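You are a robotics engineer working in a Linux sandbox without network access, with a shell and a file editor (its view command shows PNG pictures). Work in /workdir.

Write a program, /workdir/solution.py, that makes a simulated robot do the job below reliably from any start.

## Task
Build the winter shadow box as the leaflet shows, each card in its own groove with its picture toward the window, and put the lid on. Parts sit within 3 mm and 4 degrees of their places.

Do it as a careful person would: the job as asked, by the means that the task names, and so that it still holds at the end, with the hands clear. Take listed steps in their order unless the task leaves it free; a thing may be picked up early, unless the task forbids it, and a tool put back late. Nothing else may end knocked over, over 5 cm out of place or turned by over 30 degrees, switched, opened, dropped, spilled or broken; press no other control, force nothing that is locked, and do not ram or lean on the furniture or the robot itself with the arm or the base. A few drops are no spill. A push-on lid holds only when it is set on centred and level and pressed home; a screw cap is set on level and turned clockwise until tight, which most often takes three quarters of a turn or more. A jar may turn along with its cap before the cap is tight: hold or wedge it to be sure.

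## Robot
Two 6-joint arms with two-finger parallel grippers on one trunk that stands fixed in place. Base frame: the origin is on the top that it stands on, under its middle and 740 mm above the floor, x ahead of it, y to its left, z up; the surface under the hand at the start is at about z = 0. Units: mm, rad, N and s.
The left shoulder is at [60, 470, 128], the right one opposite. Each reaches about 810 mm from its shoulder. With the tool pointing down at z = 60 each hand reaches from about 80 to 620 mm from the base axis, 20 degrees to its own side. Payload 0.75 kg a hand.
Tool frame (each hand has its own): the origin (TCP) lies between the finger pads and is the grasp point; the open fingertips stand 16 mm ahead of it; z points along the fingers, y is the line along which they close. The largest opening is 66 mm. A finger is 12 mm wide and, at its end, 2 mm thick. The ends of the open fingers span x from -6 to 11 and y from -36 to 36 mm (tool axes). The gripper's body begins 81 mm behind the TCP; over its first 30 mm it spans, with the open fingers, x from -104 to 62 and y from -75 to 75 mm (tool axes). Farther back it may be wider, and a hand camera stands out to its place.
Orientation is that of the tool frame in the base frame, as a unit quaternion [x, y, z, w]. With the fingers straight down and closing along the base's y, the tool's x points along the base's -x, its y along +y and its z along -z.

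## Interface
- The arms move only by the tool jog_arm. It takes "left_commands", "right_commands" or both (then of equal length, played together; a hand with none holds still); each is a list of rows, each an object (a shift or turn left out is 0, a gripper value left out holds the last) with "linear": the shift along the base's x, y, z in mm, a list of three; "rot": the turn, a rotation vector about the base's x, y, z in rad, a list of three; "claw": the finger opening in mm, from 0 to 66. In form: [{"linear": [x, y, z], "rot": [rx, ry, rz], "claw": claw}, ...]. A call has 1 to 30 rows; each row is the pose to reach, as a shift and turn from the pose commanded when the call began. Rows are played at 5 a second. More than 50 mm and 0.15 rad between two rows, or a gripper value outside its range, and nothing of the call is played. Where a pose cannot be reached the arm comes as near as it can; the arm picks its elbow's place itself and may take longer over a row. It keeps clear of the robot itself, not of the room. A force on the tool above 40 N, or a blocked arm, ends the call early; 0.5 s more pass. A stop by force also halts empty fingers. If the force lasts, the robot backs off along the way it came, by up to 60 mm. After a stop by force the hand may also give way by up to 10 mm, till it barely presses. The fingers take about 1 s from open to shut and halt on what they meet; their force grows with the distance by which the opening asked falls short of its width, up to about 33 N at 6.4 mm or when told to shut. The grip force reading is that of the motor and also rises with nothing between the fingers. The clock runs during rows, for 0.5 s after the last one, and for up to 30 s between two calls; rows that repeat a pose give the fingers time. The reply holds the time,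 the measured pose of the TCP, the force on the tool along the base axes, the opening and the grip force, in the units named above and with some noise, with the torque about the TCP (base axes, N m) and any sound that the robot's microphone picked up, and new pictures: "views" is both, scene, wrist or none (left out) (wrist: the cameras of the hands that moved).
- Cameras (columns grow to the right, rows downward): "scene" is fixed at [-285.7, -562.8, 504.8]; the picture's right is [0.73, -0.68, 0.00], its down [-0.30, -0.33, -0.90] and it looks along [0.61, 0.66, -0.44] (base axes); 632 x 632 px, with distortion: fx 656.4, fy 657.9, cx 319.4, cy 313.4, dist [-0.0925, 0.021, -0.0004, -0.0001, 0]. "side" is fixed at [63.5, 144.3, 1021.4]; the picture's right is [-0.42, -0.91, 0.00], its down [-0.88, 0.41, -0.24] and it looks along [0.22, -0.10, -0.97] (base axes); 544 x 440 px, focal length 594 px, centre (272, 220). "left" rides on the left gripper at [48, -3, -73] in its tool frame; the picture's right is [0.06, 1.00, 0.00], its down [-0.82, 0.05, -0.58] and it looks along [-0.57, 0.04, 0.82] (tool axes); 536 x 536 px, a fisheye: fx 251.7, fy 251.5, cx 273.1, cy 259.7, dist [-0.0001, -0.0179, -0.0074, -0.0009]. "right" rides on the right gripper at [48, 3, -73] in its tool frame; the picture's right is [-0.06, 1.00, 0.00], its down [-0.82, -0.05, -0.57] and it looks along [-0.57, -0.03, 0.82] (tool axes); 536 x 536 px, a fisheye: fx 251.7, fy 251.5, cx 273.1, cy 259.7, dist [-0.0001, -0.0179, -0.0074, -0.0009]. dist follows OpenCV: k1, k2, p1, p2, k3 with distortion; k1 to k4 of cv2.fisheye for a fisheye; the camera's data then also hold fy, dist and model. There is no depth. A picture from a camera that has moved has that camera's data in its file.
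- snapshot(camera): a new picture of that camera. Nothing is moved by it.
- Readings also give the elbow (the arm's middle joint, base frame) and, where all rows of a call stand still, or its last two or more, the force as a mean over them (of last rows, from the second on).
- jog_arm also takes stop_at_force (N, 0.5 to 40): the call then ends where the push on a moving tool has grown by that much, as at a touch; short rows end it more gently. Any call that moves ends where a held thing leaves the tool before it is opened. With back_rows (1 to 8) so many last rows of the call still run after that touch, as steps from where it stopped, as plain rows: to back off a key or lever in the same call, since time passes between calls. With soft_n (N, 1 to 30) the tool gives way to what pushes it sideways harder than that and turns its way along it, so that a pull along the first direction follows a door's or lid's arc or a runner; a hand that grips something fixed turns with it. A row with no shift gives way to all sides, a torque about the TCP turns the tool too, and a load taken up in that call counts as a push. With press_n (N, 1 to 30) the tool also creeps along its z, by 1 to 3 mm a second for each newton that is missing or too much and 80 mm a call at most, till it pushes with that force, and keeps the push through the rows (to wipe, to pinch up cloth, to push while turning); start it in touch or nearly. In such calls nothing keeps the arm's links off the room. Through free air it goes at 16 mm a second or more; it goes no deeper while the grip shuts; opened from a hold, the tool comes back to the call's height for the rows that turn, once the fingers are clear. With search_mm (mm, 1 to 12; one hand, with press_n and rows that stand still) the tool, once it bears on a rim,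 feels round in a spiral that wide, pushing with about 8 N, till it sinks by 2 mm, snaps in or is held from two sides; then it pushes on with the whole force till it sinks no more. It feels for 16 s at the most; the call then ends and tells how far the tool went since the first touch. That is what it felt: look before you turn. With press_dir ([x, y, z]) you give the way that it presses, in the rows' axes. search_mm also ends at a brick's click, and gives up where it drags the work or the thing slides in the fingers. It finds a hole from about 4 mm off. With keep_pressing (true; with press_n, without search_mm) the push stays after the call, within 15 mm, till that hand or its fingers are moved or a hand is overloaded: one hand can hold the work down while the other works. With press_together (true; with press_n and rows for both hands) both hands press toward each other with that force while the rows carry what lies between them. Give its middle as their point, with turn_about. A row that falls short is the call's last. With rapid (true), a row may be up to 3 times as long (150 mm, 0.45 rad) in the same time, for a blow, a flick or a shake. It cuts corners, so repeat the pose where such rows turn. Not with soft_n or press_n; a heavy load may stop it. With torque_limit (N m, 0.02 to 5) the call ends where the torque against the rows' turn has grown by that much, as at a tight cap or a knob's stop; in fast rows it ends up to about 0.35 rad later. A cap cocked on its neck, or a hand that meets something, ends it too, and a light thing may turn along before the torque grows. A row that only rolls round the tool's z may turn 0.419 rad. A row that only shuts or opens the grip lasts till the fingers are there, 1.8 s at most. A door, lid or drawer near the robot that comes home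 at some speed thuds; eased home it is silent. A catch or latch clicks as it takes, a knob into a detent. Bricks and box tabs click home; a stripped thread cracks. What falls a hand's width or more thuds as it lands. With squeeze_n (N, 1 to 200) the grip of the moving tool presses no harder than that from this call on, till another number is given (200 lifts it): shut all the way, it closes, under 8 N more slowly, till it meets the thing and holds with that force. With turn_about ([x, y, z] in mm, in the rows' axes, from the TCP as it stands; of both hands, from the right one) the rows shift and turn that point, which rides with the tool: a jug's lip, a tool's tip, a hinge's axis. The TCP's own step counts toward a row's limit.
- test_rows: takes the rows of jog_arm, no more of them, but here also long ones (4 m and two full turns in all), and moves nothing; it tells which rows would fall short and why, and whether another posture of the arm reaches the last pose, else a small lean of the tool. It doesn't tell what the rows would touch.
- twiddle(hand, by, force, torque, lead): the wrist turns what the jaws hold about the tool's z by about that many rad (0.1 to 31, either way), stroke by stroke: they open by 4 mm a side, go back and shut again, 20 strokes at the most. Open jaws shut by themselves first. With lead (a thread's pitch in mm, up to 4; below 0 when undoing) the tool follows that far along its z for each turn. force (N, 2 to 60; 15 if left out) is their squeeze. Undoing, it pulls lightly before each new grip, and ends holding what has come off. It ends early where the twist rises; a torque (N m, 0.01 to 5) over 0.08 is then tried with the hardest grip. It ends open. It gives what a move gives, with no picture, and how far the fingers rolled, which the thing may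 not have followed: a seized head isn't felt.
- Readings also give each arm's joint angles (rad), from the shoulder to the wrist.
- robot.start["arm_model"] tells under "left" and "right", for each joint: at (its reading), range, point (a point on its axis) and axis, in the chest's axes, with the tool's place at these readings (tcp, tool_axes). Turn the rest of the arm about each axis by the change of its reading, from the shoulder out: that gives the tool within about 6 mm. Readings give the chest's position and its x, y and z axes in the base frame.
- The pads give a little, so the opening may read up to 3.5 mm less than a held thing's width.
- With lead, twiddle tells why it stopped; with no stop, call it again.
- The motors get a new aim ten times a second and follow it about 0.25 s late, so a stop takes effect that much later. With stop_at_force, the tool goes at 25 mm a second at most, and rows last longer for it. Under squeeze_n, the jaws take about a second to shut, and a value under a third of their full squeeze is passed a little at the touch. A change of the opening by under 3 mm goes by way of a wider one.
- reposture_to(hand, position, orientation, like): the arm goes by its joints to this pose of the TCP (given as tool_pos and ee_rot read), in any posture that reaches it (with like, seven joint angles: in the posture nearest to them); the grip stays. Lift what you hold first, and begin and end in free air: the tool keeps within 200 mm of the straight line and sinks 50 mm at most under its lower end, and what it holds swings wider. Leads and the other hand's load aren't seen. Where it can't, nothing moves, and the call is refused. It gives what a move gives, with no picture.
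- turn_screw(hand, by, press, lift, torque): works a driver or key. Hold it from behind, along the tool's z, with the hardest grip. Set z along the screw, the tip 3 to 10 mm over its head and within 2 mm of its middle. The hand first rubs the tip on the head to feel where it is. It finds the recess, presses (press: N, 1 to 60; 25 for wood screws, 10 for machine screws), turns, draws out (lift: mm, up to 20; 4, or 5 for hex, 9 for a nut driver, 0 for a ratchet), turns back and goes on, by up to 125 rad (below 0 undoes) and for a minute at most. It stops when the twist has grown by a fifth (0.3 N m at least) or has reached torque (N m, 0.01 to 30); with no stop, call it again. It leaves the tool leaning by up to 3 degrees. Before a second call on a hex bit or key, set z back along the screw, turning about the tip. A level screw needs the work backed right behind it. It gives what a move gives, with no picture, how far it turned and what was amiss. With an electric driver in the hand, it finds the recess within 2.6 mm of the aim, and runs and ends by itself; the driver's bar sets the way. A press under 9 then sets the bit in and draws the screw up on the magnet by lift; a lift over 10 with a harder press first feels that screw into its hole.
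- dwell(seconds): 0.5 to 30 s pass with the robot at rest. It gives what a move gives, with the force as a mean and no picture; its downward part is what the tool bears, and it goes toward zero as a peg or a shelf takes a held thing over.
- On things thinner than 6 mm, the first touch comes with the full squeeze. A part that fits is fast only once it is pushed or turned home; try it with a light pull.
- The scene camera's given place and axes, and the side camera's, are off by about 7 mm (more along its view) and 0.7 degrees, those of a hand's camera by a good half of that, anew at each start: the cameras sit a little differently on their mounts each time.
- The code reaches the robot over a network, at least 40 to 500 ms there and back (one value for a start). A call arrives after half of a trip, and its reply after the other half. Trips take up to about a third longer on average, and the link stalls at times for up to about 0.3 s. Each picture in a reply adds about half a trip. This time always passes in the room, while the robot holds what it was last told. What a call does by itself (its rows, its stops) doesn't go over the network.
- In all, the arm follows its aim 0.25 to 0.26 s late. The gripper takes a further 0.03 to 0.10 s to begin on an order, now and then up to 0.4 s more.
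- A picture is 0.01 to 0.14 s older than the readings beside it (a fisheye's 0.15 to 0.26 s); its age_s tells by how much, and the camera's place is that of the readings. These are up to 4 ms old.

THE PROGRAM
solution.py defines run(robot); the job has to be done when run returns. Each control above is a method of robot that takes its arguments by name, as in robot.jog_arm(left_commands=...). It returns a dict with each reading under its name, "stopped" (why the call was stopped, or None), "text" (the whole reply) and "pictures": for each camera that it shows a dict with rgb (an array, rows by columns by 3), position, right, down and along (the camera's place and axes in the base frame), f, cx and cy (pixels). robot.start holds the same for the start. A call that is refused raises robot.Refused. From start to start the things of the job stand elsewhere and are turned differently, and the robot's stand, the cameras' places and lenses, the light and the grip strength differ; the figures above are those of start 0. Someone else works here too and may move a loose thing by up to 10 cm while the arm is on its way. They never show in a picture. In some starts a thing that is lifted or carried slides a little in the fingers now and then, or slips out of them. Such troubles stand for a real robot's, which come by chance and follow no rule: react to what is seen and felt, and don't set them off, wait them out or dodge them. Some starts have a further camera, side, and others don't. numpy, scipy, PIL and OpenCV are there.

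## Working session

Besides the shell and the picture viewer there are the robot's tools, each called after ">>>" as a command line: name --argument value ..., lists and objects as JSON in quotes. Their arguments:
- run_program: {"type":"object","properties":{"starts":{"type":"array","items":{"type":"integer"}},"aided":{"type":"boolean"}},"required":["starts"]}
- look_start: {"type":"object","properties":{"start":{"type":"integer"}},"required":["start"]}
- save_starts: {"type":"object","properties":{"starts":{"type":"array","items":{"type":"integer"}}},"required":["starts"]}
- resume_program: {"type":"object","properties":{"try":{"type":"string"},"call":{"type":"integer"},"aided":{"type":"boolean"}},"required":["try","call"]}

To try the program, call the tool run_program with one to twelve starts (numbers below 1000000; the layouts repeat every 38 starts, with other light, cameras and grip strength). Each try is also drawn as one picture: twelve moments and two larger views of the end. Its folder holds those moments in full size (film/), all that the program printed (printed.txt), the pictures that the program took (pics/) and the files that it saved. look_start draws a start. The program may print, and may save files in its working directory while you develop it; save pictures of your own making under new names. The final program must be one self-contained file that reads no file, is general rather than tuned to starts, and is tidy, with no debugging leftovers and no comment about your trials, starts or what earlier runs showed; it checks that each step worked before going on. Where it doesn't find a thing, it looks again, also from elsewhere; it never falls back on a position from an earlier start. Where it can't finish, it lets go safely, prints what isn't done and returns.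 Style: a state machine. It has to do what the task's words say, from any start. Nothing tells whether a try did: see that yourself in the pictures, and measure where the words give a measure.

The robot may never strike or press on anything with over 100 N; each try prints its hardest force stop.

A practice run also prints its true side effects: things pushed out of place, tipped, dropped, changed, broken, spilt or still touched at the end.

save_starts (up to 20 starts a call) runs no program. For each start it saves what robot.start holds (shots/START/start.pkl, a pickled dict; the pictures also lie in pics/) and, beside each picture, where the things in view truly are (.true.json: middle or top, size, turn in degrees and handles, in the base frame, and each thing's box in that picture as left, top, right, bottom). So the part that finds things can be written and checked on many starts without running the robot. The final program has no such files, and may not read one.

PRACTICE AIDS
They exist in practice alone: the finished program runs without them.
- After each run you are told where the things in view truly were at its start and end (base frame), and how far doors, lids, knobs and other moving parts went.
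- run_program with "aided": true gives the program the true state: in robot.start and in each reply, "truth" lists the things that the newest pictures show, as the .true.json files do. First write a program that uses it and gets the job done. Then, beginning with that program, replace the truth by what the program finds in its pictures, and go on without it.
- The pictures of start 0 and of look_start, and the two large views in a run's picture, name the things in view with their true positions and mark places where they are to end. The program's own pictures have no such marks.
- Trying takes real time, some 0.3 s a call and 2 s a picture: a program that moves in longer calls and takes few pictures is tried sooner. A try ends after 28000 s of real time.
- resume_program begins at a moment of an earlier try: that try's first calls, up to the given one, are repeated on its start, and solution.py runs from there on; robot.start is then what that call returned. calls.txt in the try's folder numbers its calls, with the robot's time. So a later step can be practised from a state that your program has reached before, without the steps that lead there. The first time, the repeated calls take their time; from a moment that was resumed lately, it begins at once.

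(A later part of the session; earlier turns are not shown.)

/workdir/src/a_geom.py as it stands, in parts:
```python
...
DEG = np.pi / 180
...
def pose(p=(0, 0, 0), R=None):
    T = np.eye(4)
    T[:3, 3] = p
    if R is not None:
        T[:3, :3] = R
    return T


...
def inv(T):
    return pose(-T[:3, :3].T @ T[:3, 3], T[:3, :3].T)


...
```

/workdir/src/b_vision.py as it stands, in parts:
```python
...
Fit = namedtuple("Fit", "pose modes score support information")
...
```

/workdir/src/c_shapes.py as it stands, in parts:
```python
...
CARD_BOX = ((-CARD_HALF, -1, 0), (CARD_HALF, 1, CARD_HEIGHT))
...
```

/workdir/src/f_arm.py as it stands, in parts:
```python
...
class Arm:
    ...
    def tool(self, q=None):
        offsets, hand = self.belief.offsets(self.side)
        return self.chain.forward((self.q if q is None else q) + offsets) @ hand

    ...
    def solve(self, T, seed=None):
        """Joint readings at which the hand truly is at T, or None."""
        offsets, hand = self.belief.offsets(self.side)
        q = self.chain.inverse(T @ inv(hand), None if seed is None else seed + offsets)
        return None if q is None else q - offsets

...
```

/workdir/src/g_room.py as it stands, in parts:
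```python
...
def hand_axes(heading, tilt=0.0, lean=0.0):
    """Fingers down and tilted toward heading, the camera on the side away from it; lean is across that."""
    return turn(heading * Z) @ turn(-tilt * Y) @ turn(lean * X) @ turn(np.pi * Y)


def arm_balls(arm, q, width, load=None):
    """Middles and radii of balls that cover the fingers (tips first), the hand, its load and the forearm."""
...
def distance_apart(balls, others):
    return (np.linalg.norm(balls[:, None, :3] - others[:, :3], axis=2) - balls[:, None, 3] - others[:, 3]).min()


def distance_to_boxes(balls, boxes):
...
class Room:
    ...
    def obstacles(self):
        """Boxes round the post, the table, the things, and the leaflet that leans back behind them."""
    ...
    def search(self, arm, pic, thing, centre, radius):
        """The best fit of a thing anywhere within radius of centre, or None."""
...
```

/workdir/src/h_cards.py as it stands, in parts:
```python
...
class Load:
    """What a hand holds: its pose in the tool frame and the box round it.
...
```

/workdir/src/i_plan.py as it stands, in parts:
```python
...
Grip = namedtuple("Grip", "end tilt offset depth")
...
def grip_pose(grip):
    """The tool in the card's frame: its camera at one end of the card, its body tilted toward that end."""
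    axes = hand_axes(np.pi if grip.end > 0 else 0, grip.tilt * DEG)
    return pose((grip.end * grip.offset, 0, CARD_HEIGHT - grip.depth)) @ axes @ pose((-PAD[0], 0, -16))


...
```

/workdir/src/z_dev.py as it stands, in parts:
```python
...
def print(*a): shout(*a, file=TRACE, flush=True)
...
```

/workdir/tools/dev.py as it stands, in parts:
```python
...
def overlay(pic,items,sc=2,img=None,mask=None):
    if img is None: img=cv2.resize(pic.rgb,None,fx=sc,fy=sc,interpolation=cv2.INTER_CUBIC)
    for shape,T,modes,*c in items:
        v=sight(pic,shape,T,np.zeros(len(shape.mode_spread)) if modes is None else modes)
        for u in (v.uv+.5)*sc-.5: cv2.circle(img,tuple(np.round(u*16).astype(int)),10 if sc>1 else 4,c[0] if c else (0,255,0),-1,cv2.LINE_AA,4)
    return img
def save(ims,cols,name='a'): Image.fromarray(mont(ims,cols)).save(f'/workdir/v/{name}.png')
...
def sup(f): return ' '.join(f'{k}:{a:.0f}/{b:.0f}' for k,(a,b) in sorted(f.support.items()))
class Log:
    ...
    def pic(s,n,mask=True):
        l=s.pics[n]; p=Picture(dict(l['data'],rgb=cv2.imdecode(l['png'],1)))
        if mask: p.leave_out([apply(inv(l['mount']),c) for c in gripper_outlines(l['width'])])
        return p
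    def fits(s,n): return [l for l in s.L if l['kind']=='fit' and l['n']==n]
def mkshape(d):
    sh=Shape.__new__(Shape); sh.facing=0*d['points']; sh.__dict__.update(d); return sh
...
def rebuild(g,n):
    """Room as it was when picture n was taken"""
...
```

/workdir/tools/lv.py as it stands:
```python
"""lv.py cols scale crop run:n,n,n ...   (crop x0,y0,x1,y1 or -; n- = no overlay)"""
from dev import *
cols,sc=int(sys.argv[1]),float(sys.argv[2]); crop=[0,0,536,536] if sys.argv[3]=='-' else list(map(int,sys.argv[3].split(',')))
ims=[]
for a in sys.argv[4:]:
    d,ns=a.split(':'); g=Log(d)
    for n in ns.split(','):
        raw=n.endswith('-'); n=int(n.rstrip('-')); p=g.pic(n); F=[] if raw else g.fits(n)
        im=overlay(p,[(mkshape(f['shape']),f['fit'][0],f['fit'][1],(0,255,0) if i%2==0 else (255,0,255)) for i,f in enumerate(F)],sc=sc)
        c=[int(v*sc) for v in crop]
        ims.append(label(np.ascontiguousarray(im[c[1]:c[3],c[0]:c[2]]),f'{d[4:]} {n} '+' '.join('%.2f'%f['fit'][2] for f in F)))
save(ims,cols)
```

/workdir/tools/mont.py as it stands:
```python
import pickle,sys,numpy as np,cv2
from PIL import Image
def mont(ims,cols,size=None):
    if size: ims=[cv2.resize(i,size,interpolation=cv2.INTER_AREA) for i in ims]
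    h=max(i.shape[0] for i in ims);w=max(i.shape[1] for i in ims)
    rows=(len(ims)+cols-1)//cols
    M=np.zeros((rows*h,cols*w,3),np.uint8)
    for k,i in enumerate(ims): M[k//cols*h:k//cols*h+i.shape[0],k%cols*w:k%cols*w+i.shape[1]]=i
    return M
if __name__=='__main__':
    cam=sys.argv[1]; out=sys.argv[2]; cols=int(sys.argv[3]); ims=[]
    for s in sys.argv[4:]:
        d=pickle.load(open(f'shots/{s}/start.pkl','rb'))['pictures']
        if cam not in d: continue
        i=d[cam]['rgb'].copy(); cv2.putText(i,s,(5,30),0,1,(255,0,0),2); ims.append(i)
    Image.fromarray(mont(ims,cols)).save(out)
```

```bash
cd /workdir && ls runs | tail -9 && for s in 3 15; do echo "#### $s"; grep -A400 -m1 "== pick_lid" runs/019_start$s/trace.txt | head -75 | cut -c1-150; done
```

```text
018_start8
019_start1
019_start12
019_start14
019_start15
019_start3
019_start4
019_start5
019_start7
#### 3
== pick_lid 8
  lid right 0 rack
  pic116 r rack 0.83 miss [-1.45 -1.09  0.4   0.99  0.05 -0.48] sur 16 at [293.9 -25.7   0.8] -88.9 [0. 0. 0. 0.]
  pic117 r lid 0.85 miss [-0.2   0.2  -0.58  0.39 -0.   -0.1 ] sur 1 at [ 336.8 -207.2    0.6] -104.0 
  pic118 r lid 0.83 miss [ 1.44  1.24  0.37  0.14  0.13 -0.12] sur 6 at [ 337.6 -208.2    0.9] -104.1 
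  width 22.4
== set_lid 8
  lid in hand 0.62 [ 1.5  -0.53  0.08  0.21  0.3  -0.28]
  pic119 r rack 0.80 miss [-0.1   0.13  1.18  0.34 -0.02 -0.11] sur 4 at [294.4 -25.6   1.2] -88.9 [0. 0. 0. 0.]
  lid in hand 0.72 [-0.37  1.13 -0.17 -0.5  -0.24  0.25]
  pic120 r rack 0.72 miss [-0.07 -0.22 -0.09  0.08 -0.01 -0.14] sur 1 at [294.3 -25.6   1.2] -88.9 [0. 0. 0. 0.]
  aim [ 0.79 -0.12 -5.42  0.61  0.64 -0.26]
  lid in hand 0.72 [-0.06  0.02 -0.06 -0.17 -0.05 -0.01]
  pic121 r rack 0.67 miss [-0.06  0.23 -0.    0.15 -0.06  0.01] sur 1 at [294.4 -25.5   1.2] -88.9 [0. 0. 0. 0.]
  aim [ 0.16 -0.27  0.47  0.17 -0.09 -0.25]
  down 3 [ 1.5   0.21 -2.74 -0.15 -0.2   0.03] [0.6 2.9 3.7]
  down -1 [ 0.39 -0.03  1.54 -0.16 -0.32  0.04] [2.7 3.8 5.2]
== choose 8
== pick_lid 8
  lid left 15 case
  pic122 l case 0.84 miss [-2.16 -1.33  0.24 -0.28 -0.03  0.11] sur 6 at [399.6 146.9   0.1] 23.1 
  pic123 l lid 0.82 miss [ 0.19 -1.17 -1.33 -0.4  -0.03  0.02] sur 0 at [295.5 -25.4  20. ] 91.1 
  pic124 l lid 0.66 miss [-0.13 -0.01 -0.07  0.17 -0.16  0.12] sur 1 at [295.4 -25.4  19.9] 91.2 
  width 22.1
== set_lid 8
  lid in hand 0.73 [-0.42  0.   -0.11 -0.07  0.09  0.  ]
  no case: 0.72 moved 45
  lid in hand 0.77 [ 0.05  0.   -0.08 -0.11  0.01  0.01]
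  no case: 0.78 moved 41
  aim [-0.57  0.62 -6.76 -0.11  0.07 -0.27]
  lid in hand 0.79 [-0.   -0.    0.03  0.06  0.01  0.  ]
  pic127 l case 0.80 miss [10.91  2.95 -0.7   0.43  0.31 -0.18] sur 1 at [407.8 153.9   0.2] 22.9 
  aim [10.07  2.99  1.    0.07  0.13 -0.03]
  lid in hand 0.77 [-0.11  0.04  0.21  0.21  0.   -0.01]
  pic128 l case 0.80 miss [11.36  3.42 -1.26  0.24  0.36 -0.2 ] sur 1 at [416.1 161.3   0.2] 22.7 
  aim [10.44  3.    0.14 -0.19  0.15 -0.05]
  down 3 [-0.78 -0.23 -5.58  0.    0.07 -0.08] [ 4.3 -2.2  6.9]
== press_lid 8
  pic129 l lid 0.79 miss [ 0.64  0.27  5.68 -0.07  0.09 -0.05] sur 3 at [416.7 161.3 133.5] 22.6 
  lid on case [ 0.64  0.23  5.44 -0.07  0.1  -0.05]
  pressed [ 1.39 -0.1   1.98] [-5.5  4.9  7.9]
== check_lid 8
  pic130 l lid 0.80 miss [ 0.18 -0.4  -0.03 -0.06 -0.02 -0.01] sur 0 at [417.  161.  133.5] 22.6 
  lid on case [ 0.82 -0.19  5.41 -0.13  0.08 -0.06] [5.64 5.4  5.43 5.19]
setback: the lid is not home
== recover 8
== choose 8
== pick_lid 8
  lid left 0 case
  pic131 l lid 0.81 miss [ 0.13  0.52 -0.33 -0.01  0.31  0.12] sur 2 at [417.  161.2 133.4] 22.7 
  pic132 l lid 0.78 miss [ 0.1  -0.01  0.26 -0.05  0.02 -0.02] sur 1 at [417.  161.2 133.4] 22.7 
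  width 22.8
== set_lid 8
  lid in hand 0.78 [ 0.07 -1.28 -0.12 -0.01 -0.44 -0.37]
  no case: 0.79 moved 34
  lid in hand 0.78 [ 0.03 -0.06 -0.01 -0.02  0.02  0.08]
  no case: 0.79 moved 34
  aim [ 1.44  1.36 -6.33  0.06 -0.27 -0.04]
  lid in hand 0.79 [ 0.01 -0.    0.   -0.03 -0.01 -0.01]
  pic135 l case 0.79 miss [ 8.12 10.63  0.33  0.16  0.38  0.19] sur 1 at [419.  174.2   0.1] 22.8 
  aim [ 8.59 11.08 -0.14 -0.03 -0.2  -0.09]
  lid in hand 0.82 [-0.05 -0.02  0.05  0.07 -0.05 -0.03]
  pic136 l case 0.69 miss [ 8.68  7.27 -0.31  0.24  0.05  0.11] sur 0 at [426.8 177.5   0.1] 22.8 
  aim [ 8.31 -0.67  0.87 -0.25 -0.06 -0.08]
  down 3 [ 0.12 -1.24 -5.08  0.31  0.18 -0.24] [ 5.1 -7.1 15.7]
== press_lid 8
  pic137 l lid 0.77 miss [ 0.14  1.05  5.29 -0.14  0.09  0.27] sur 3 at [426.9 178.7 133.1] 23.1 
  lid on case [ 0.14  1.    5.08 -0.14  0.09  0.27]
  pressed [0.81 0.38 0.91] [ 3.9 -3.2 21. ]
== check_lid 8
  pic138 l lid 0.76 miss [-0.03 -0.05  0.28 -0.34 -0.02 -0.17] sur 0 at [427.  178.5 133.3] 22.9 
  lid on case [ 0.13  0.76  5.35 -0.48  0.07  0.1 ] [5.88 5.   5.7  4.82]
setback: the lid is not home
== recover 8
== choose 8
#### 15
== pick_lid 8
  lid right 30 case
  pic95 r case 0.69 miss [-0.85 -1.06  0.63  0.48 -0.07  0.13] sur 6 at [172.1  95.3  -1.5] -175.0 
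  pic96 r lid 0.85 miss [-0.22 -0.56  0.43 -0.19  0.13 -0.26] sur 1 at [ 327.4 -260.6    1. ] -166.0 
  pic97 r lid 0.72 miss [-0.06 -0.02  0.78  0.3  -0.11 -0.1 ] sur 3 at [ 327.7 -260.8    1.3] -166.0 
  width 22.3
== set_lid 8
  lid in hand 0.66 [ 1.52  2.73  0.28  0.12  0.45 -0.09]
  pic98 r case 0.60 miss [-1.   -0.56 -0.84  0.16  0.12  0.08] sur 1 at [172.5  95.5  -1.6] -175.0 
  lid in hand 0.61 [ 2.68  1.92  0.96  2.68  1.29 -0.92]
  pic99 r case 0.66 miss [-0.4  -0.37  0.13  0.16  0.02 -0.23] sur 3 at [172.6  95.6  -1.6] -175.0 
  aim [-2.26 -2.17 -6.46 -2.58 -1.38  0.68]
  lid in hand 0.72 [-1.67 -1.98 -0.75 -2.72 -0.51  0.39]
  pic100 r case 0.74 miss [-0.79 -0.21  0.3   0.04  0.01  0.02] sur 2 at [172.7  95.6  -1.6] -175.0 
  aim [ 1.2   1.6   0.45  2.78  0.36 -0.19]
  lid in hand 0.7 [ 1.49  2.29  2.91  2.    2.45 -1.04]
  pic101 r case 0.67 miss [ 0.12 -0.17 -0.05  0.11  0.04  0.02] sur 0 at [172.7  95.6  -1.6] -175.0 
  aim [-0.75 -2.24 -2.79 -1.86 -2.12  1.2 ]
  down 3 [ 0.11  2.12 -8.53  0.9  -0.38 -0.58] [-1.4 -4.3  8.2]
== press_lid 8
  pic102 r lid 0.58 miss [-8.25 -5.05  6.04 -0.61  0.11  0.3 ] sur 14 at [179.3 101.5 132.2] -174.7 
  lid on case [-7.97 -5.23  5.86 -0.57  0.08  0.29]
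  pressed [-1.4   2.72  3.55] [ 2.9  5.1 18. ]
== check_lid 8
  pic103 r lid 0.56 miss [-0.52 -0.11  0.3  -0.07  0.06 -0.17] sur 0 at [179.8 101.7 132.5] -174.9 
  lid on case [-8.51 -5.37  6.16 -0.64  0.14  0.13] [6.93 5.74 6.57 5.38]
setback: the lid is not home
== recover 8
== choose 8
== pick_lid 8
  lid left 0 case
  pic104 l lid 0.71 miss [ 0.42 -1.39 -0.75  0.63 -0.15  0.45] sur 7 at [179.5 102.2 132.1] -174.6 
  pic105 l lid 0.71 miss [-0.17 -0.45 -0.06  0.52 -0.11  0.24] sur 5 at [179.6 102.3 132.1] -174.6 
  width 22.3
== set_lid 8
  lid in hand 0.7 [-0.09 -0.02 -0.14  0.52 -0.3   0.1 ]
  no case: 0.79 moved 47
  lid in hand 0.67 [-0.04 -0.01 -0.16  0.28  0.07  0.01]
  no case: 0.75 moved 39
  aim [ 0.03 -0.19 -6.65 -0.14  0.15 -0.09]
  lid in hand 0.68 [ 0.02 -0.17  0.06  0.13 -0.01 -0.13]
  pic108 l case 0.78 miss [-9.68  9.59  2.73  0.51 -0.62 -0.44] sur 1 at [183.1  85.3  -1.6] -175.2 
  aim [-10.99  12.15   1.23  -0.03   0.15  -0.09]
  lid in hand 0.78 [ 0.08 -0.12  0.15  0.06  0.09  0.02]
  no case: 0.55 moved 28
  aim [-0.63 -0.14  0.14 -0.3   0.11 -0.06]
  down 3 [ 0.61 -1.21 -5.55 -0.53 -0.25 -0.03] [-0.7  2.8  7.4]
== press_lid 8
  pic110 l lid 0.74 miss [-0.38  0.92  5.61  0.57 -0.31  0.12] sur 4 at [183.6  83.9 131.6] -175.0 
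  lid on case [-0.25  1.31  5.39  0.55 -0.3   0.12]
  pressed [-0.21 -0.72  1.38] [ 1.1 -3.1 21.7]
== check_lid 8
  pic111 l lid 0.75 miss [-0.07  0.32 -0.03 -0.07 -0.07  0.04] sur 0 at [183.6  83.7 131.6] -175.0 
  lid on case [-0.27  1.58  5.36  0.48 -0.37  0.15] [4.44 5.33 5.39 6.29]
setback: the lid is not home
== recover 8
== choose 8
== pick_lid 8
  lid left 0 case
  pic112 l lid 0.73 miss [ 0.05  0.09  0.22 -0.17  0.01  0.12] sur 1 at [183.6  83.7 131.7] -175.0 
  pic113 l lid 0.74 miss [-0.11 -0.33 -0.45 -0.02  0.11 -0.04] sur 3 at [183.7  83.8 131.5] -175.0 
  width 22.3
== set_lid 8
  lid in hand 0.68 [-0.   -0.35  0.17  0.11  0.02 -0.04]
  no case: 0.70 moved 41
  lid in hand 0.72 [-0.04 -0.34 -0.05  0.63  0.04 -0.18]
  no case: 0.77 moved 34
  aim [-0.75  0.86 -7.12 -0.44 -0.07  0.39]
  lid in hand 0.77 [ 0.45 -2.83  3.74  2.52 -3.07 -1.49]
  no case: 0.71 moved 30
  aim [-1.25  2.59 -2.75 -2.16  3.23  1.38]
  lid in hand 0.79 [ 1.09  2.75 -3.77 -2.13  0.1   1.65]
  no case: 0.71 moved 31
  aim [-1.16 -2.8   3.5   1.92  0.04 -2.02]
  down 3 [ 0.36 -1.77 -5.59 -0.42 -0.05  0.07] [-0.7 -2.4 14.7]
```

```bash
cd /workdir && for s in 1 5; do echo "#### $s"; grep -A400 -m1 "== pick_lid" runs/019_start$s/trace.txt | head -26 | cut -c1-150; done; echo "#### 14"; grep -A16 -m1 "== pick_card 1" runs/019_start14/trace.txt | cut -c1-150
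```

```text
#### 1
== pick_lid 8
  lid right 30 case
  pic84 r case 0.75 miss [ 1.73 -0.43 -0.22 -0.13 -0.2   0.16] sur 2 at [294.  113.   -0.5] 171.1 
  pic85 r lid 0.87 miss [-0.93 -1.33  1.36 -0.12  0.    0.1 ] sur 3 at [ 339.7 -263.4   -1.1] -89.9 
  pic86 r lid 0.78 miss [-1.18 -1.68 -0.2   0.12 -0.01  0.11] sur 6 at [ 338.2 -263.1   -1.4] -89.9 
  width 22.7
== set_lid 8
  lid in hand 0.72 [ 1.14 -0.85 -0.55 -0.05  0.76  0.31]
  no case: 0.82 moved 85
  lid in hand 0.71 [ 0.23 -0.06 -0.02 -0.11  0.16  0.04]
  pic88 r case 0.66 miss [ 0.23 -0.65  0.03 -0.11 -0.03  0.07] sur 1 at [293.1 112.8  -0.5] 171.0 
  aim [ 0.32  1.82 -5.01  0.58 -0.23 -0.39]
  lid in hand 0.72 [ 0.45 -0.03  0.02 -0.02  0.3   0.12]
  pic89 r case 0.68 miss [-0.07  0.22  0.   -0.02 -0.01 -0.03] sur 0 at [293.1 112.8  -0.5] 171.0 
  aim [-0.55 -0.29 -1.04 -0.   -0.25  0.06]
  down 3 [-0.01 -0.41 -7.08 -0.13  0.32  0.03] [10.5 20.6  3.5]
== press_lid 8
  pic90 r lid 0.61 miss [-1.14 -0.39  2.08  3.63  0.24  0.4 ] sur 7 at [292.4 114.4 129.5] -8.6 
  lid on case [-1.22  1.69  2.01  3.55  0.24  0.39]
  pressed [-1.11  0.35  3.81] [ 7.1 18.   6.9]
== check_lid 8
  pic91 r lid 0.62 miss [ 0.2   0.75 -0.12  0.01  0.14  0.2 ] sur 0 at [292.6 115.  129.4] -8.4 
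  lid on case [-1.11  2.41  1.93  3.56  0.37  0.59] [-0.92  5.7  -1.83  4.79]
setback: the lid is not home
== recover 8
== choose 8
#### 5
== pick_lid 8
  lid right 30 case
  pic95 r case 0.84 miss [-1.    0.68  1.13  1.17  0.82  0.04] sur 13 at [217.8  96.8  -0.3] 23.3 
  pic96 r lid 0.82 miss [ 0.25  0.14  0.39 -0.03  0.16  0.09] sur 0 at [  82.3 -140.8   -2.3] 159.8 
  pic97 r lid 0.75 miss [ 0.92  0.03  0.82  0.14 -0.06  0.12] sur 3 at [  81.7 -140.6   -2.1] 159.9 
  width 22.3
== set_lid 8
  lid in hand 0.78 [-0.25  0.32  0.56  0.16 -0.34  0.04]
  no case: 0.81 moved 113
  lid in hand 0.7 [-0.   -0.03 -0.02 -0.3   0.22  0.1 ]
  no case: 0.74 moved 34
  aim [ 0.37 -2.52 -7.74  0.16 -0.06  0.04]
  lid in hand 0.68 [-0.01 -0.   -0.02 -0.03  0.02  0.03]
  no case: 0.72 moved 31
  aim [ 0.13  0.1  -0.02  0.3  -0.06 -0.01]
  down 3 [-0.81  0.73 -5.42 -0.04 -0.52 -0.28] [0.4 0.  8.2]
== press_lid 8
  pic101 r lid 0.73 miss [ 0.95 -1.45  3.7   3.35 -0.45  0.86] sur 7 at [218.9  94.8 131.1] -155.8 
  lid on case [ 1.14  0.46  3.55  3.26 -0.43  0.84]
  pressed [-0.82  2.    2.32] [ 1.4  8.  18.2]
== check_lid 8
  pic102 r lid 0.74 miss [ 0.47  0.08 -0.22  0.19 -0.02  0.02] sur 0 at [218.6  94.4 130.9] -155.8 
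  lid on case [ 1.6   0.66  3.35  3.44 -0.45  0.86] [-0.47  5.92  0.77  7.16]
setback: the lid is not home
== recover 8
== choose 8
#### 14
== pick_card 1
   sky [('right', 1, 75, 57, 27), ('left', 1, 0, 32, 14)]
  pic25 r rack 0.69 miss [ 0.82 -0.6  -0.12 -0.16  0.07  0.02] sur 1 at [333.5 -36.4   0.3] -90.9 [3.7 0.4 0.7 0.2]
  pic26 r rack 0.69 miss [-0.64  0.85 -1.79 -0.49 -0.58 -0.19] sur 5 at [334.4 -36.2   0.3] -90.8 [0.6 1.3 2.  1.3]
  pic27 r rack 0.75 miss [-0.7  -0.66 -0.54  0.35  0.16 -0.14] sur 8 at [334.2 -35.9   0.1] -90.8 [1.  2.  3.  2.4]
  width 1.6 [ 0.04  0.97  1.03  0.29 -0.04  0.01]
== carry_card 1
== hand_over 1
  card fit 0.71
  width 1.6 [-0.72 -1.3  -1.76 -0.7   0.31 -0.02]
== carry_card 1
setback: the right arm has no free way
== recover 1
== choose 1
== carry_card 1
setback: the right arm has no free way
== recover 1
```

```bash
cd /workdir/tools && python3 lv.py 3 1.6 70,0,470,380 019_start15:98,99,100,101 019_start1:89 019_start5:100
```

```text
(no output)
```

View /workdir/v/a.png

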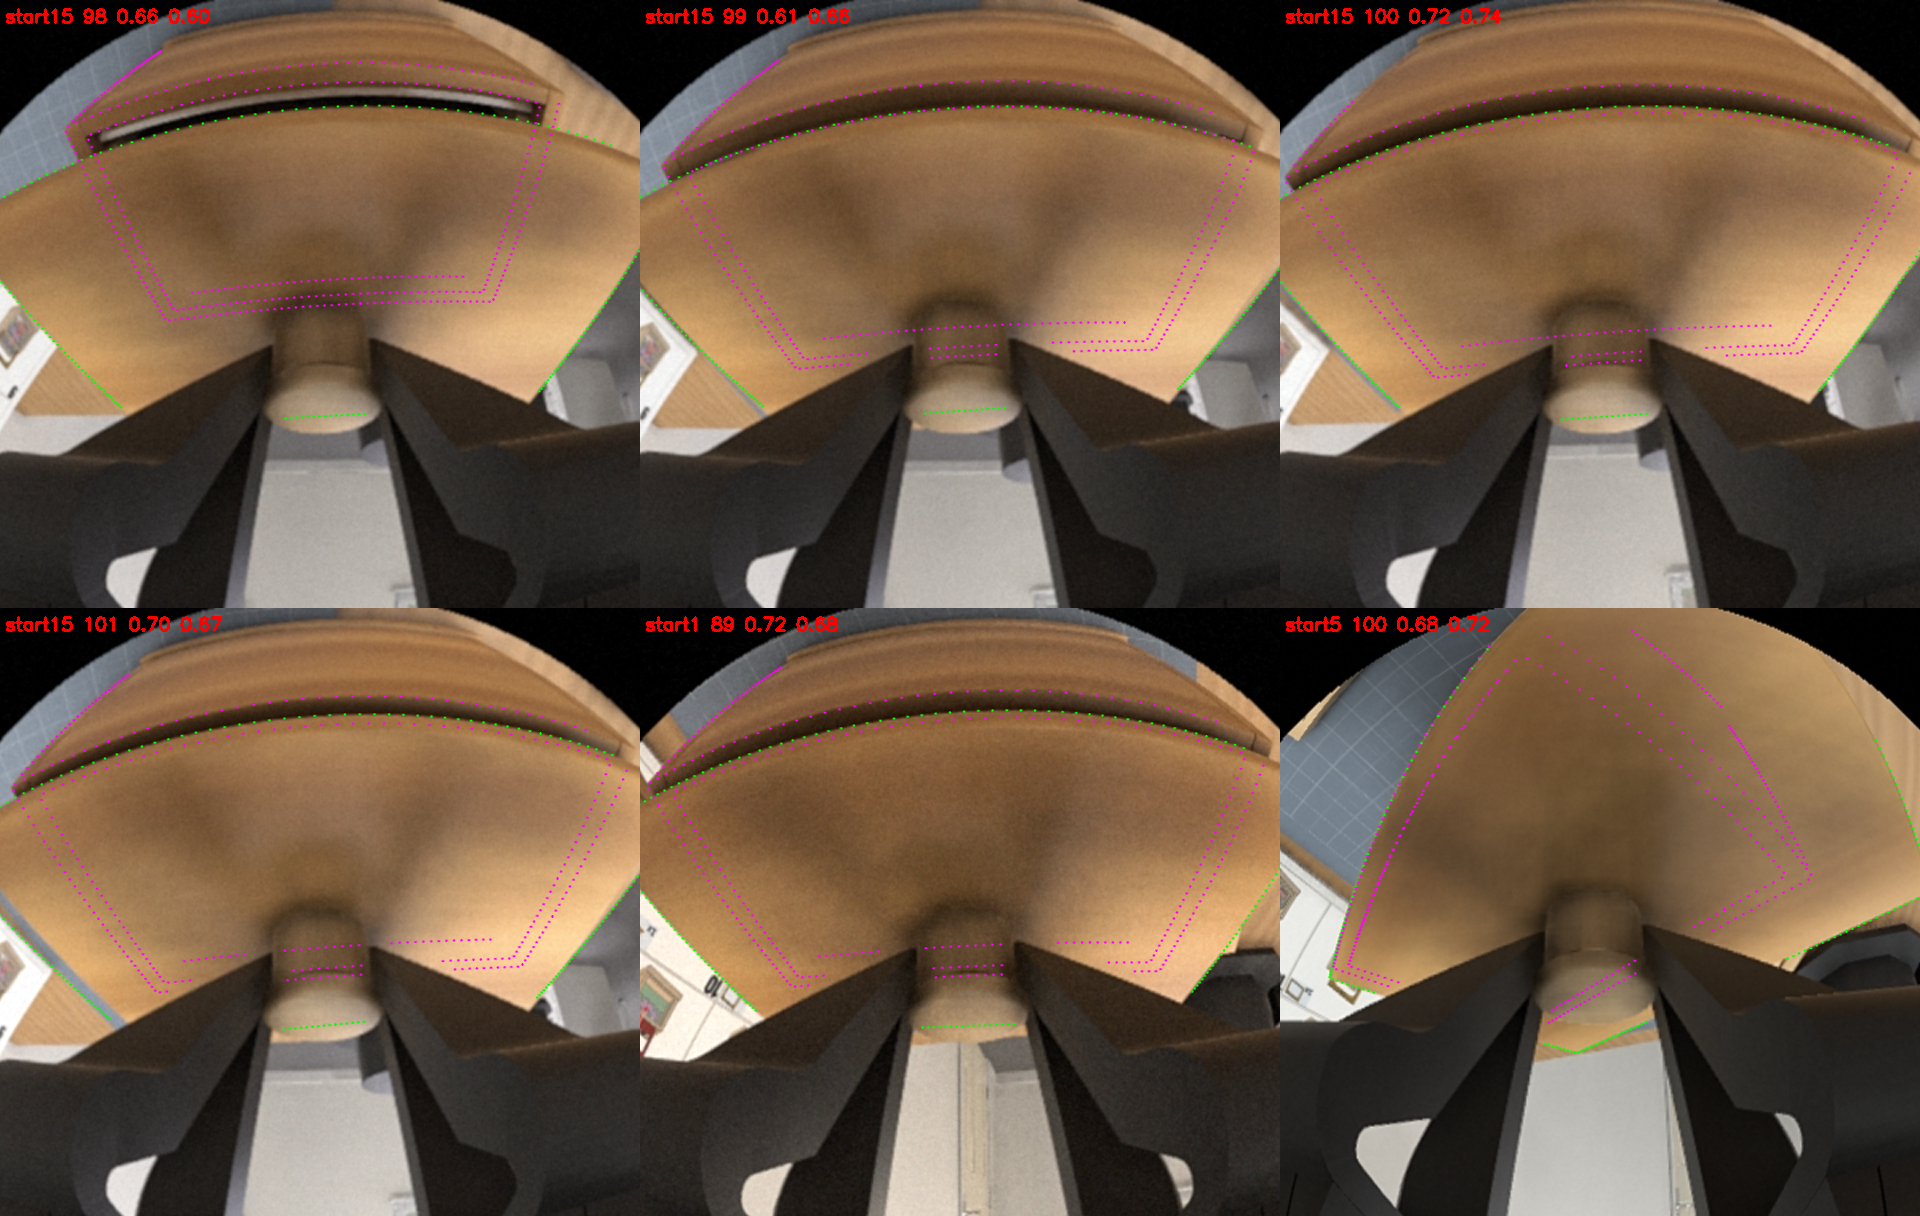

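```bash
cd /workdir && python3 - <<'E'
import re,glob,collections,numpy as np
for f in sorted(glob.glob('runs/019_start*/trace.txt')):
    st=None; out=[]
    for l in open(f):
        if l.startswith('=='): st=l.split()[1:]
        if st[1]!='8' and (l.startswith('  no ') or 'fingers' in l or re.search(r'sur (\d{3}|[3-9]\d)',l)): out.append((st[0][:8]+st[1],l.strip()[:70]))
    print(f[5:16],out)
E
cd tools; cat > r1.py <<'E'
from dev import *
g=Log('019_start14'); n=max(g.pics); r,_=rebuild(g,n)
i=[k for k,l in enumerate(g.L) if l['kind']=='pic' and l['n']==n][0]
mv=[l for l in g.L[i:] if l['kind']=='move']
for l in mv[:14]: print(l['side'],l['rows'],l['width'],l['tool'][:3,3],l['q'])
E
python3 r1.py
```

```text
019_start1/ [('wake0', 'fingers 0.89 [ 0.91  5.27 -4.38]'), ('wake0', 'fingers 0.9 [0.11 0.04 4.53]')]
019_start12 [('wake0', 'fingers 0.9 [2.28 2.61 0.22]'), ('wake0', 'fingers 0.88 [1.49 3.08 4.98]')]
019_start14 [('wake0', 'fingers 0.86 [-0.74  1.87  7.06]'), ('wake0', 'fingers 0.9 [-3.47  2.87 -0.32]')]
019_start15 [('wake0', 'fingers 0.89 [2.84 1.47 8.9 ]'), ('wake0', 'fingers 0.89 [ 1.6  -0.2   1.34]')]
019_start3/ [('wake0', 'fingers 0.89 [-3.44  0.89  0.9 ]'), ('wake0', 'fingers 0.88 [ 3.19 -0.34  2.12]'), ('inspect_4', 'no case: 0.47 moved 1'), ('inspect_5', 'no case: 0.43 moved 2'), ('inspect_5', 'no case: 0.44 moved 2'), ('inspect_6', 'no case: 0.49 moved 3'), ('inspect_6', 'no case: 0.49 moved 3'), ('inspect_6', 'no case: 0.48 moved 2'), ('inspect_6', 'no case: 0.49 moved 2')]
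019_start4/ [('wake0', 'fingers 0.89 [-0.93 -2.38  4.93]'), ('wake0', 'fingers 0.89 [-4.12 -0.03  0.48]')]
019_start5/ [('wake0', 'fingers 0.88 [-2.41 -0.75 -4.5 ]'), ('wake0', 'fingers 0.91 [2.8  3.85 2.77]'), ('check_ca0', 'pic27 l case 0.68 miss [-1.88  3.18  0.31 -1.09 -0.89 -0.02] sur 30 at')]
019_start7/ [('wake0', 'fingers 0.86 [ 1.58 -1.75 -2.07]'), ('wake0', 'fingers 0.87 [ 2.86  1.49 -3.61]')]
left 9 19.9 [306.05 100.85 311.61] [ 1.02  0.3   0.89 -0.07  1.89  1.03]
left 7 19.9 [313.72 101.12 280.56] [ 1.    0.27  1.04 -0.07  1.77  1.04]
left 3 19.9 [313.51 100.43 281.34] [ 1.    0.27  1.04 -0.06  1.76  1.04]
left 3 1.6 [312.19  99.43 282.19] [ 1.    0.27  1.04 -0.06  1.77  1.04]
right 3 16.4 [272.98 100.58 247.96] [ 1.58  0.89  0.69 -1.56  1.52  1.58]
right 5 16.4 [233.1  100.36 252.83] [ 1.65  0.9   0.67 -1.56  1.59  1.57]
left 13 1.6 [307.5  352.77 255.95] [ 0.41 -0.29  1.78  0.09  1.67  2.43]
left 17 1.6 [309.25 351.5  134.86] [ 0.4  -0.23  2.14  0.09  1.26  2.44]
left 3 1.6 [308.83 351.   132.58] [ 0.4  -0.23  2.14  0.09  1.26  2.44]
left 3 1.6 [309.34 351.48 132.72] [ 0.4  -0.22  2.14  0.09  1.26  2.43]
left 3 1.6 [309.26 350.95 133.73] [ 0.4  -0.23  2.14  0.1   1.26  2.43]
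left 3 1.6 [309.29 350.7  132.65] [ 0.4  -0.22  2.14  0.1   1.26  2.43]
left 3 1.6 [309.78 351.53 132.34] [ 0.4  -0.22  2.14  0.1   1.26  2.43]
left 3 1.6 [309.51 351.73 133.49] [ 0.4  -0.23  2.14  0.09  1.26  2.43]
```

```bash
cd /workdir/tools; cat > r1.py <<'E'
from dev import *
g=Log('019_start14'); n=max(g.pics); r,_=rebuild(g,n)
i=[k for k,l in enumerate(g.L) if l['kind']=='pic' and l['n']==n][0]
mv=[l for l in g.L[i:] if l['kind']=='move']
L,R=r.arms['left'],r.arms['right']
L.q,L.width,R.q,R.width=mv[3]['q'],1.6,mv[5]['q'],16.4
R.load=None; L.load=Load(inv(grip_pose(Grip(1,0,32,14))),CARD_BOX)
goal=R.solve(pose((250,-500,330))@hand_axes(0,10*DEG)); print(R.q,goal)
for q in np.linspace(R.q,goal,25)[:14]:
    b=arm_balls(R,q,16); o=arm_balls(L,L.q,1.6,L.load)
    ds=[distance_to_boxes(b,[x]) for x in r.obstacles()]
    print(R.tool(q)[:3,3],round(distance_apart(b,o)),np.round(ds))
E
python3 r1.py; grep -c . ../runs/019_start3/trace.txt; grep "in hand \[\|  grip \|card fit\|^== insp\|^== back\|^== lower" ../runs/019_start3/trace.txt | cut -c1-80 | paste -sd' ' | sed 's/  */ /g; s/== /\n/g' | head -30
```

```text
[ 1.65  0.9   0.67 -1.56  1.59  1.57] [-0.15 -0.6   1.77 -0.05  1.77 -0.18]
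[233.1  100.36 252.83] 35 [129.  21. 189. 134. 136. 162. 286. 328.]
[273.5   75.65 261.73] 8 [150.  62. 204. 132. 122. 172. 278. 297.]
[310.32  47.55 270.11] -4 [175.  99. 219. 134. 114. 195. 265. 269.]
[343.26  16.54 277.98] -25 [202. 135. 234. 139. 120. 227. 256. 245.]
[372.09 -16.84 285.34] -32 [231. 169. 248. 148. 134. 262. 251. 224.]
[396.64 -52.07 292.19] -17 [259. 202. 262. 162. 148. 300. 250. 206.]
[416.83 -88.6  298.52] -6 [288. 233. 275. 173. 161. 338. 252. 192.]
[ 432.61 -125.9   304.34] 21 [316. 263. 287. 191. 174. 376. 255. 182.]
[ 444.03 -163.43  309.66] 54 [343. 291. 291. 215. 186. 415. 260. 177.]
[ 451.2  -200.67  314.47] 91 [369. 317. 296. 243. 201. 452. 266. 184.]
[ 454.28 -237.16  318.79] 129 [394. 341. 299. 272. 219. 487. 270. 200.]
[ 453.47 -272.43  322.6 ] 168 [415. 360. 303. 302. 234. 521. 274. 218.]
[ 449.06 -306.06  325.93] 205 [434. 377. 306. 332. 252. 553. 282. 229.]
[ 441.34 -337.7   328.78] 242 [452. 393. 309. 362. 273. 582. 292. 246.]
512

inspect_card 0 card fit 0.35 card fit 0.4 in hand [ 0.06 -0.55 -1.5 -0.01 0.41 -0.18] grip [-1. 0.26 31.86 13.09] corner [23 30] 
lower_card 0 
lower_card 1 
lower_card 2 
lower_card 3 
back_out 4 
inspect_card 4 card fit 0.77 in hand [ 1.19 1. -0.07 -0.77 2.54 0.73] grip [-1. 12.62 26.15 16.59] corner [-3 -1] 
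lower_card 4 
inspect_card 5 card fit 0.48 card fit 0.55 in hand [-0.56 -1.57 -1.69 -0.42 2.11 -0.2 ] grip [-1. 22.37 19.68 14.55] corner [-1 1] 
inspect_card 5 card fit 0.51 in hand [ 1.36 0.64 1.05 -0.26 0.56 0.32] grip [-1. 22.93 21.02 15.81] corner [29 30] 
lower_card 5 
inspect_card 6 card fit 0.81 in hand [ 0.66 1.14 1.61 -0.52 0.15 0.5 ] grip [-1. 20.06 44.97 16.08] corner [-7 -4] 
inspect_card 6 card fit 0.78 in hand [-0.76 2.11 -0.2 -0.58 -0.01 0.38] grip [-1. 20.04 44.21 15.87] corner [-3 -1] 
inspect_card 6 card fit 0.77 in hand [ 1.27 1.48 0.71 -0.63 0.03 0.58] grip [-1. 20.07 45.49 16.61] corner [-12 -8] 
inspect_card 6 card fit 0.79 in hand [-0.44 1.4 -0.87 -0.9 0.14 0.44] grip [-1. 20.21 45.05 15.86] corner [-9 -6] 
inspect_card 6 card fit 0.74 in hand [-0.57 0.59 -0.16 -1.17 -0.21 0.55] grip [-1. 20. 44.5 15.55] corner [-7 -4] 
lower_card 6 
lower_card 7
```

```bash
cd /workdir; cat exp/lid.py | head -60; ls runs | grep 017; cd tools; python3 - <<'E'
from dev import *
import os
for d in sorted(glob.glob('/workdir/runs/017_*')):
    g=Log(os.path.basename(d)); print(d,[(n,l['side'][0]) for n,l in g.pics.items()][-10:])
E
```

```text
def experiment(robot):
    room = Room(robot); L, R = room.arms['left'], room.arms['right']
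    for a in (L, R): a.wake(); print(room.calibrate_hand(a))
    room.park(R)
    room.scan(L, [(280, 180), (280, 360), (280, 0), (170, 200), (400, 200), (170, 0), (400, 0)], [room.case, *room.racks])
    room.park(L)
    room.scan(R, [(280, -190), (280, -60), (170, -200), (400, -200)], [room.lid])
    lid = room.lid
    G = min((pose((0, 0, 17)) @ hand_axes(h * np.pi / 2) @ pose((-2.7, 0, -16)) for h in range(4)), key=lambda G: -R.room(lid.pose @ G))
    room.travel(R, raised(lid.pose, 60) @ G, claw=42); room.track(R, R.picture(), lid)
    R.go(raised(lid.pose, 25) @ G); room.track(R, R.picture(), lid)
    R.go(lid.pose @ G, pace=6); R.settle(lid.pose, inv(G), (1, 1, 1, 1, 1, 1)); R.picture()
    R.grip(0); print('width', R.width); R.load = Load(inv(G), ((-74, -53, 0), (74, 53, 14))); R.picture()
    R.go(raised(R.tool(), 60)); R.picture()
    R.go(raised(R.tool(), 130))
    room.travel(R, pose((280, -40, 270)) @ hand_axes(np.pi / 2, 75 * DEG)); R.picture()
    for p, h, t in (((300, 130, 260), -np.pi / 2, 85), ((330, 110, 340), -np.pi / 2, 55), ((210, 90, 250), -np.pi / 2 + .6, 85)):
        room.travel(L, pose(p) @ hand_axes(h, t * DEG)); L.picture()
    room.park(L)
    room.travel(R, pose((330, -100, 300)) @ hand_axes(0, 0 * DEG)); R.picture()
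    for p, h, t in (((330, 60, 260), -np.pi / 2, 85), ((330, 60, 380), -np.pi / 2, 85)):
        room.travel(L, pose(p) @ hand_axes(h, t * DEG)); L.picture()
    room.travel(R, pose((330, -100, 300)) @ hand_axes(np.pi / 2, 0 * DEG)); L.picture()
    room.travel(L, pose((330, 60, 260)) @ hand_axes(-np.pi / 2, 85 * DEG)); L.picture()
    room.park(L)
    room.travel(R, raised(lid.pose, 150) @ G); R.go(raised(lid.pose, 10) @ G); R.go(raised(lid.pose, -1) @ G, pace=3); R.grip(42); R.load = None; R.go(raised(R.tool(), 80))
017_start5
/workdir/runs/017_start5 [(15, 'r'), (16, 'r'), (17, 'r'), (18, 'r'), (19, 'r'), (20, 'r'), (21, 'r'), (22, 'r'), (23, 'l'), (24, 'r')]
```

```bash
cd /workdir; cat exp/lid1.py | head -40; cd tools; python3 lv.py 2 1.7 20,0,516,400 017_start5:23- 019_start3:119-
```

```text
def experiment(robot):
    job = Job(robot); room = job.room
    orig = robot.jog_arm
    def lid_truth(arm):
        arm.picture(); shout([(t['centre'], t['tilt'], t['foot_top_z']) for t in LOG[-1]['truth'] if 'lid' in t['name']])
    class R:
        def __getattr__(s, k): return getattr(robot, k)
        def jog_arm(s, **k):
            r = robot.jog_arm(**k)
            for l in r['text'].splitlines():
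                if 'sound' in l or 'click' in l or 'thud' in l: shout(r['t'], l[:100])
            return r
    for a in room.arms.values(): a.robot = R()
    job.wake(); job.find(); job.faced = True; job.link_arms(); job.placed = 8; job.stock = {}
    job.pick_lid(); arm = job.lid_arm; job.set_lid(); lid_truth(arm)
    G = inv(room.lid.pose) @ raised(arm.tool(), -40)
    arm.grip(0)
    top = raised(room.lid.pose, 8 + 8) @ G
    arm.go(raised(top, 5), pace=6)
    for h in (-3, -8, -14, -20):
        arm.go(raised(top, h), pace=3, learn=False); shout(h, gap(arm.tool(), top)[:3], arm.force)
    lid_truth(arm)
    arm.go(raised(top, 40), pace=6); arm.grip(66); lid_truth(arm)
    room.park(arm)
    card = room.case.pose @ pose((0, 0, 80))
    for a in (job.left, job.right):
        g = room.face_view(a, card)
        if g is not None:
            room.travel(a, g, claw=66); p = a.picture(); room.track(a, room.lid, p); room.track(a, room.case, p); room.park(a)
```

View /workdir/v/a.png

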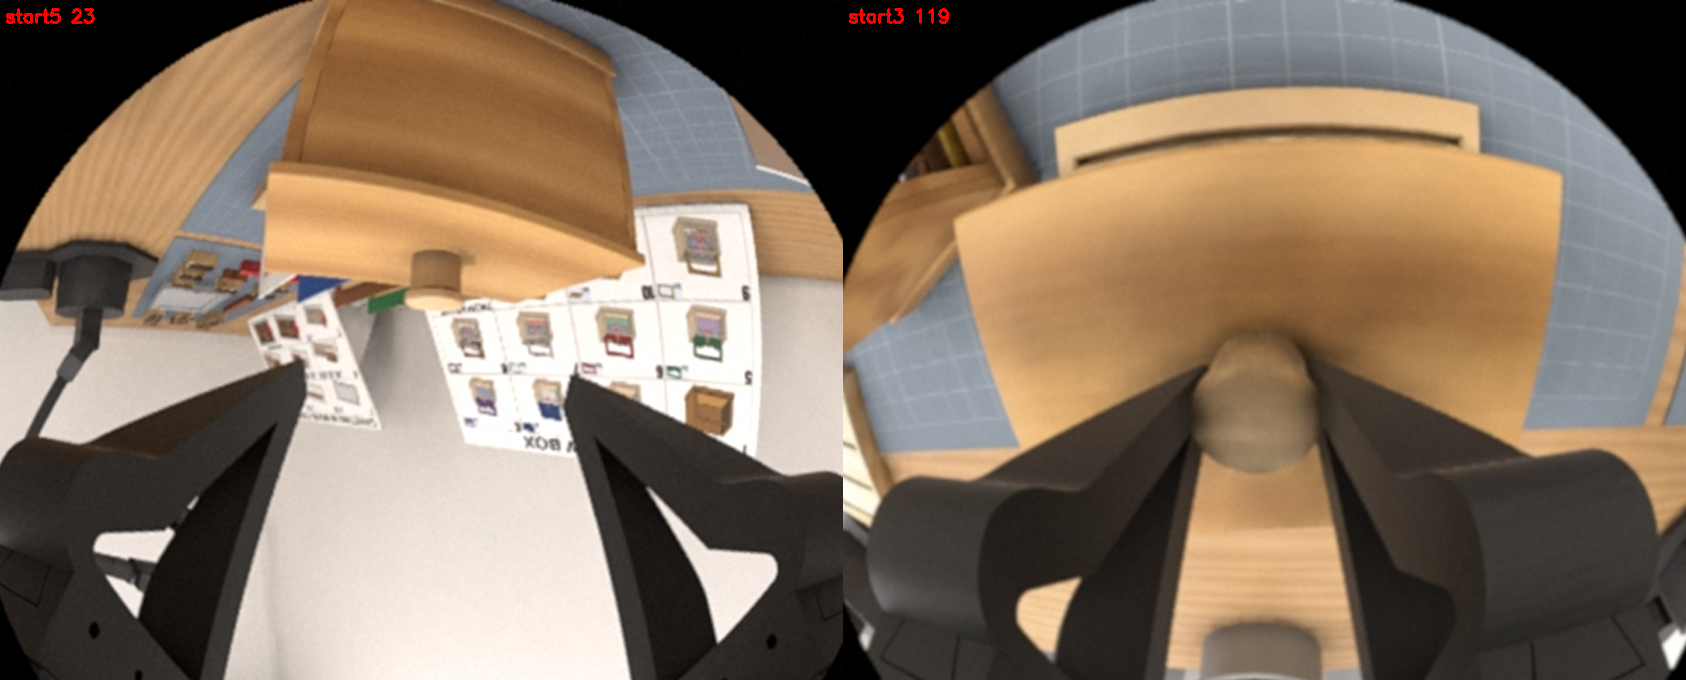

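```bash
cd /workdir/tools; cat > r2.py <<'E'
from dev import *
import os
ims=[]
for d in sorted(glob.glob('/workdir/runs/019_*')):
    g=Log(os.path.basename(d))
    for n,l in g.pics.items():
        F=g.fits(n)
        if [f['name'] for f in F]==['case','card']:
            f=Fit(*F[0]['fit']); eye=inv(f.pose)[:3,3]
            print(d[-8:],n,'%.2f'%f.score,eye.round(),sup(f))
            if f.score<0.5 and len(ims)<2 and n%2==len(ims): ims.append(overlay(g.pic(n),[(mkshape(F[0]['shape']),f.pose,f.modes)],sc=2)[:560,100:1000])
save(ims,2)
E
python3 r2.py
```

```text
_start12 20 0.85 [ -59. -132.  277.] corner:1/2 rib:191/211 rim:184/218
_start12 54 0.81 [ -59. -174.  280.] corner:11/14 rib:101/121 rim:155/183 window:33/44
_start12 68 0.78 [ -61. -182.  275.] corner:13/17 rib:74/95 rim:152/182 window:39/50
_start15 19 0.67 [-60. 209. 283.] corner:23/28 rib:88/153 rim:113/146
_start15 24 0.68 [-63. 205. 287.] corner:21/24 rib:110/177 rim:113/151
_start15 43 0.67 [-60. 184. 283.] corner:12/14 rib:93/157 rim:134/179
_start15 77 0.57 [ 57. 140. 281.] corner:4/5 rib:11/17 rim:124/232 window:36/42
_start15 88 0.67 [-63. 128. 281.] rib:2/4 rim:131/173 window:22/44
9_start3 20 0.55 [ -82. -186.  303.] corner:17/29 rib:135/268 rim:164/260 window:20/41
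9_start3 21 0.63 [-170. -129.  308.] corner:15/31 rib:149/195 rim:140/236 window:10/28
9_start3 58 0.47 [ -76. -225.  299.] corner:30/46 foot:2/3 rib:55/173 rim:90/160 window:25/41
9_start3 69 0.43 [ -82. -239.  306.] corner:34/47 foot:4/5 rib:37/132 rim:69/149 window:23/46
9_start3 70 0.57 [-166. -184.  310.] corner:28/40 foot:3/7 rib:49/65 rim:86/166 window:19/39
9_start3 73 0.44 [ -84. -239.  302.] corner:36/49 foot:5/7 rib:38/138 rim:71/146 window:23/49
9_start3 86 0.49 [ -80. -249.  298.] corner:40/51 foot:12/16 rib:24/101 rim:87/143 window:22/54
9_start3 89 0.49 [ -85. -252.  297.] corner:40/53 foot:15/20 rib:26/103 rim:82/135 window:20/56
9_start3 93 0.48 [ -79. -246.  303.] corner:34/48 foot:8/10 rib:25/95 rim:86/145 window:20/50
9_start3 97 0.49 [ -82. -250.  304.] corner:37/50 foot:11/14 rib:23/96 rim:88/142 window:19/52
9_start3 100 0.50 [ -83. -248.  302.] corner:37/50 foot:13/16 rib:26/98 rim:88/139 window:21/53
9_start4 67 0.70 [ 123. -159.  279.] corner:33/39 rib:45/51 rim:129/192 window:26/41
9_start4 73 0.71 [ 123. -153.  280.] corner:33/38 rib:45/51 rim:135/195 window:24/40
9_start4 76 0.63 [  89. -159.  313.] corner:33/42 foot:10/21 rib:37/68 rim:120/179 window:34/57
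9_start4 87 0.63 [174. 130. 306.] corner:30/35 foot:1/1 rib:1/2 rim:154/242 window:16/28
9_start5 21 0.86 [ -62. -131.  279.] corner:1/2 rib:196/209 rim:175/213
9_start5 39 0.78 [ -57. -158.  277.] corner:7/8 rib:131/145 rim:139/193 window:20/27
9_start5 50 0.82 [  56. -167.  281.] corner:4/5 rib:97/113 rim:150/179 window:24/29
9_start5 69 0.77 [  63. -190.  279.] corner:13/15 rib:67/96 rim:145/177 window:42/49
9_start5 80 0.78 [  62. -196.  274.] corner:17/20 rib:47/72 rim:139/167 window:44/49
9_start7 20 0.70 [-58. 208. 285.] corner:24/29 rib:115/149 rim:96/146
9_start7 48 0.61 [-55. 172. 288.] corner:8/8 rib:75/116 rim:113/191 window:10/12
9_start7 68 0.59 [-56. 149. 279.] corner:2/2 rib:22/41 rim:118/193 window:27/41
9_start7 71 0.62 [-56. 155. 282.] corner:0/2 rib:26/40 rim:125/204 window:31/40
9_start7 82 0.63 [-55. 146. 276.] rib:3/16 rim:162/234 window:25/42
9_start7 93 0.69 [-56. 125. 283.] rib:1/4 rim:139/169 window:17/44
9_start7 97 0.72 [-58. 133. 280.] rib:2/4 rim:151/177 window:16/44
```

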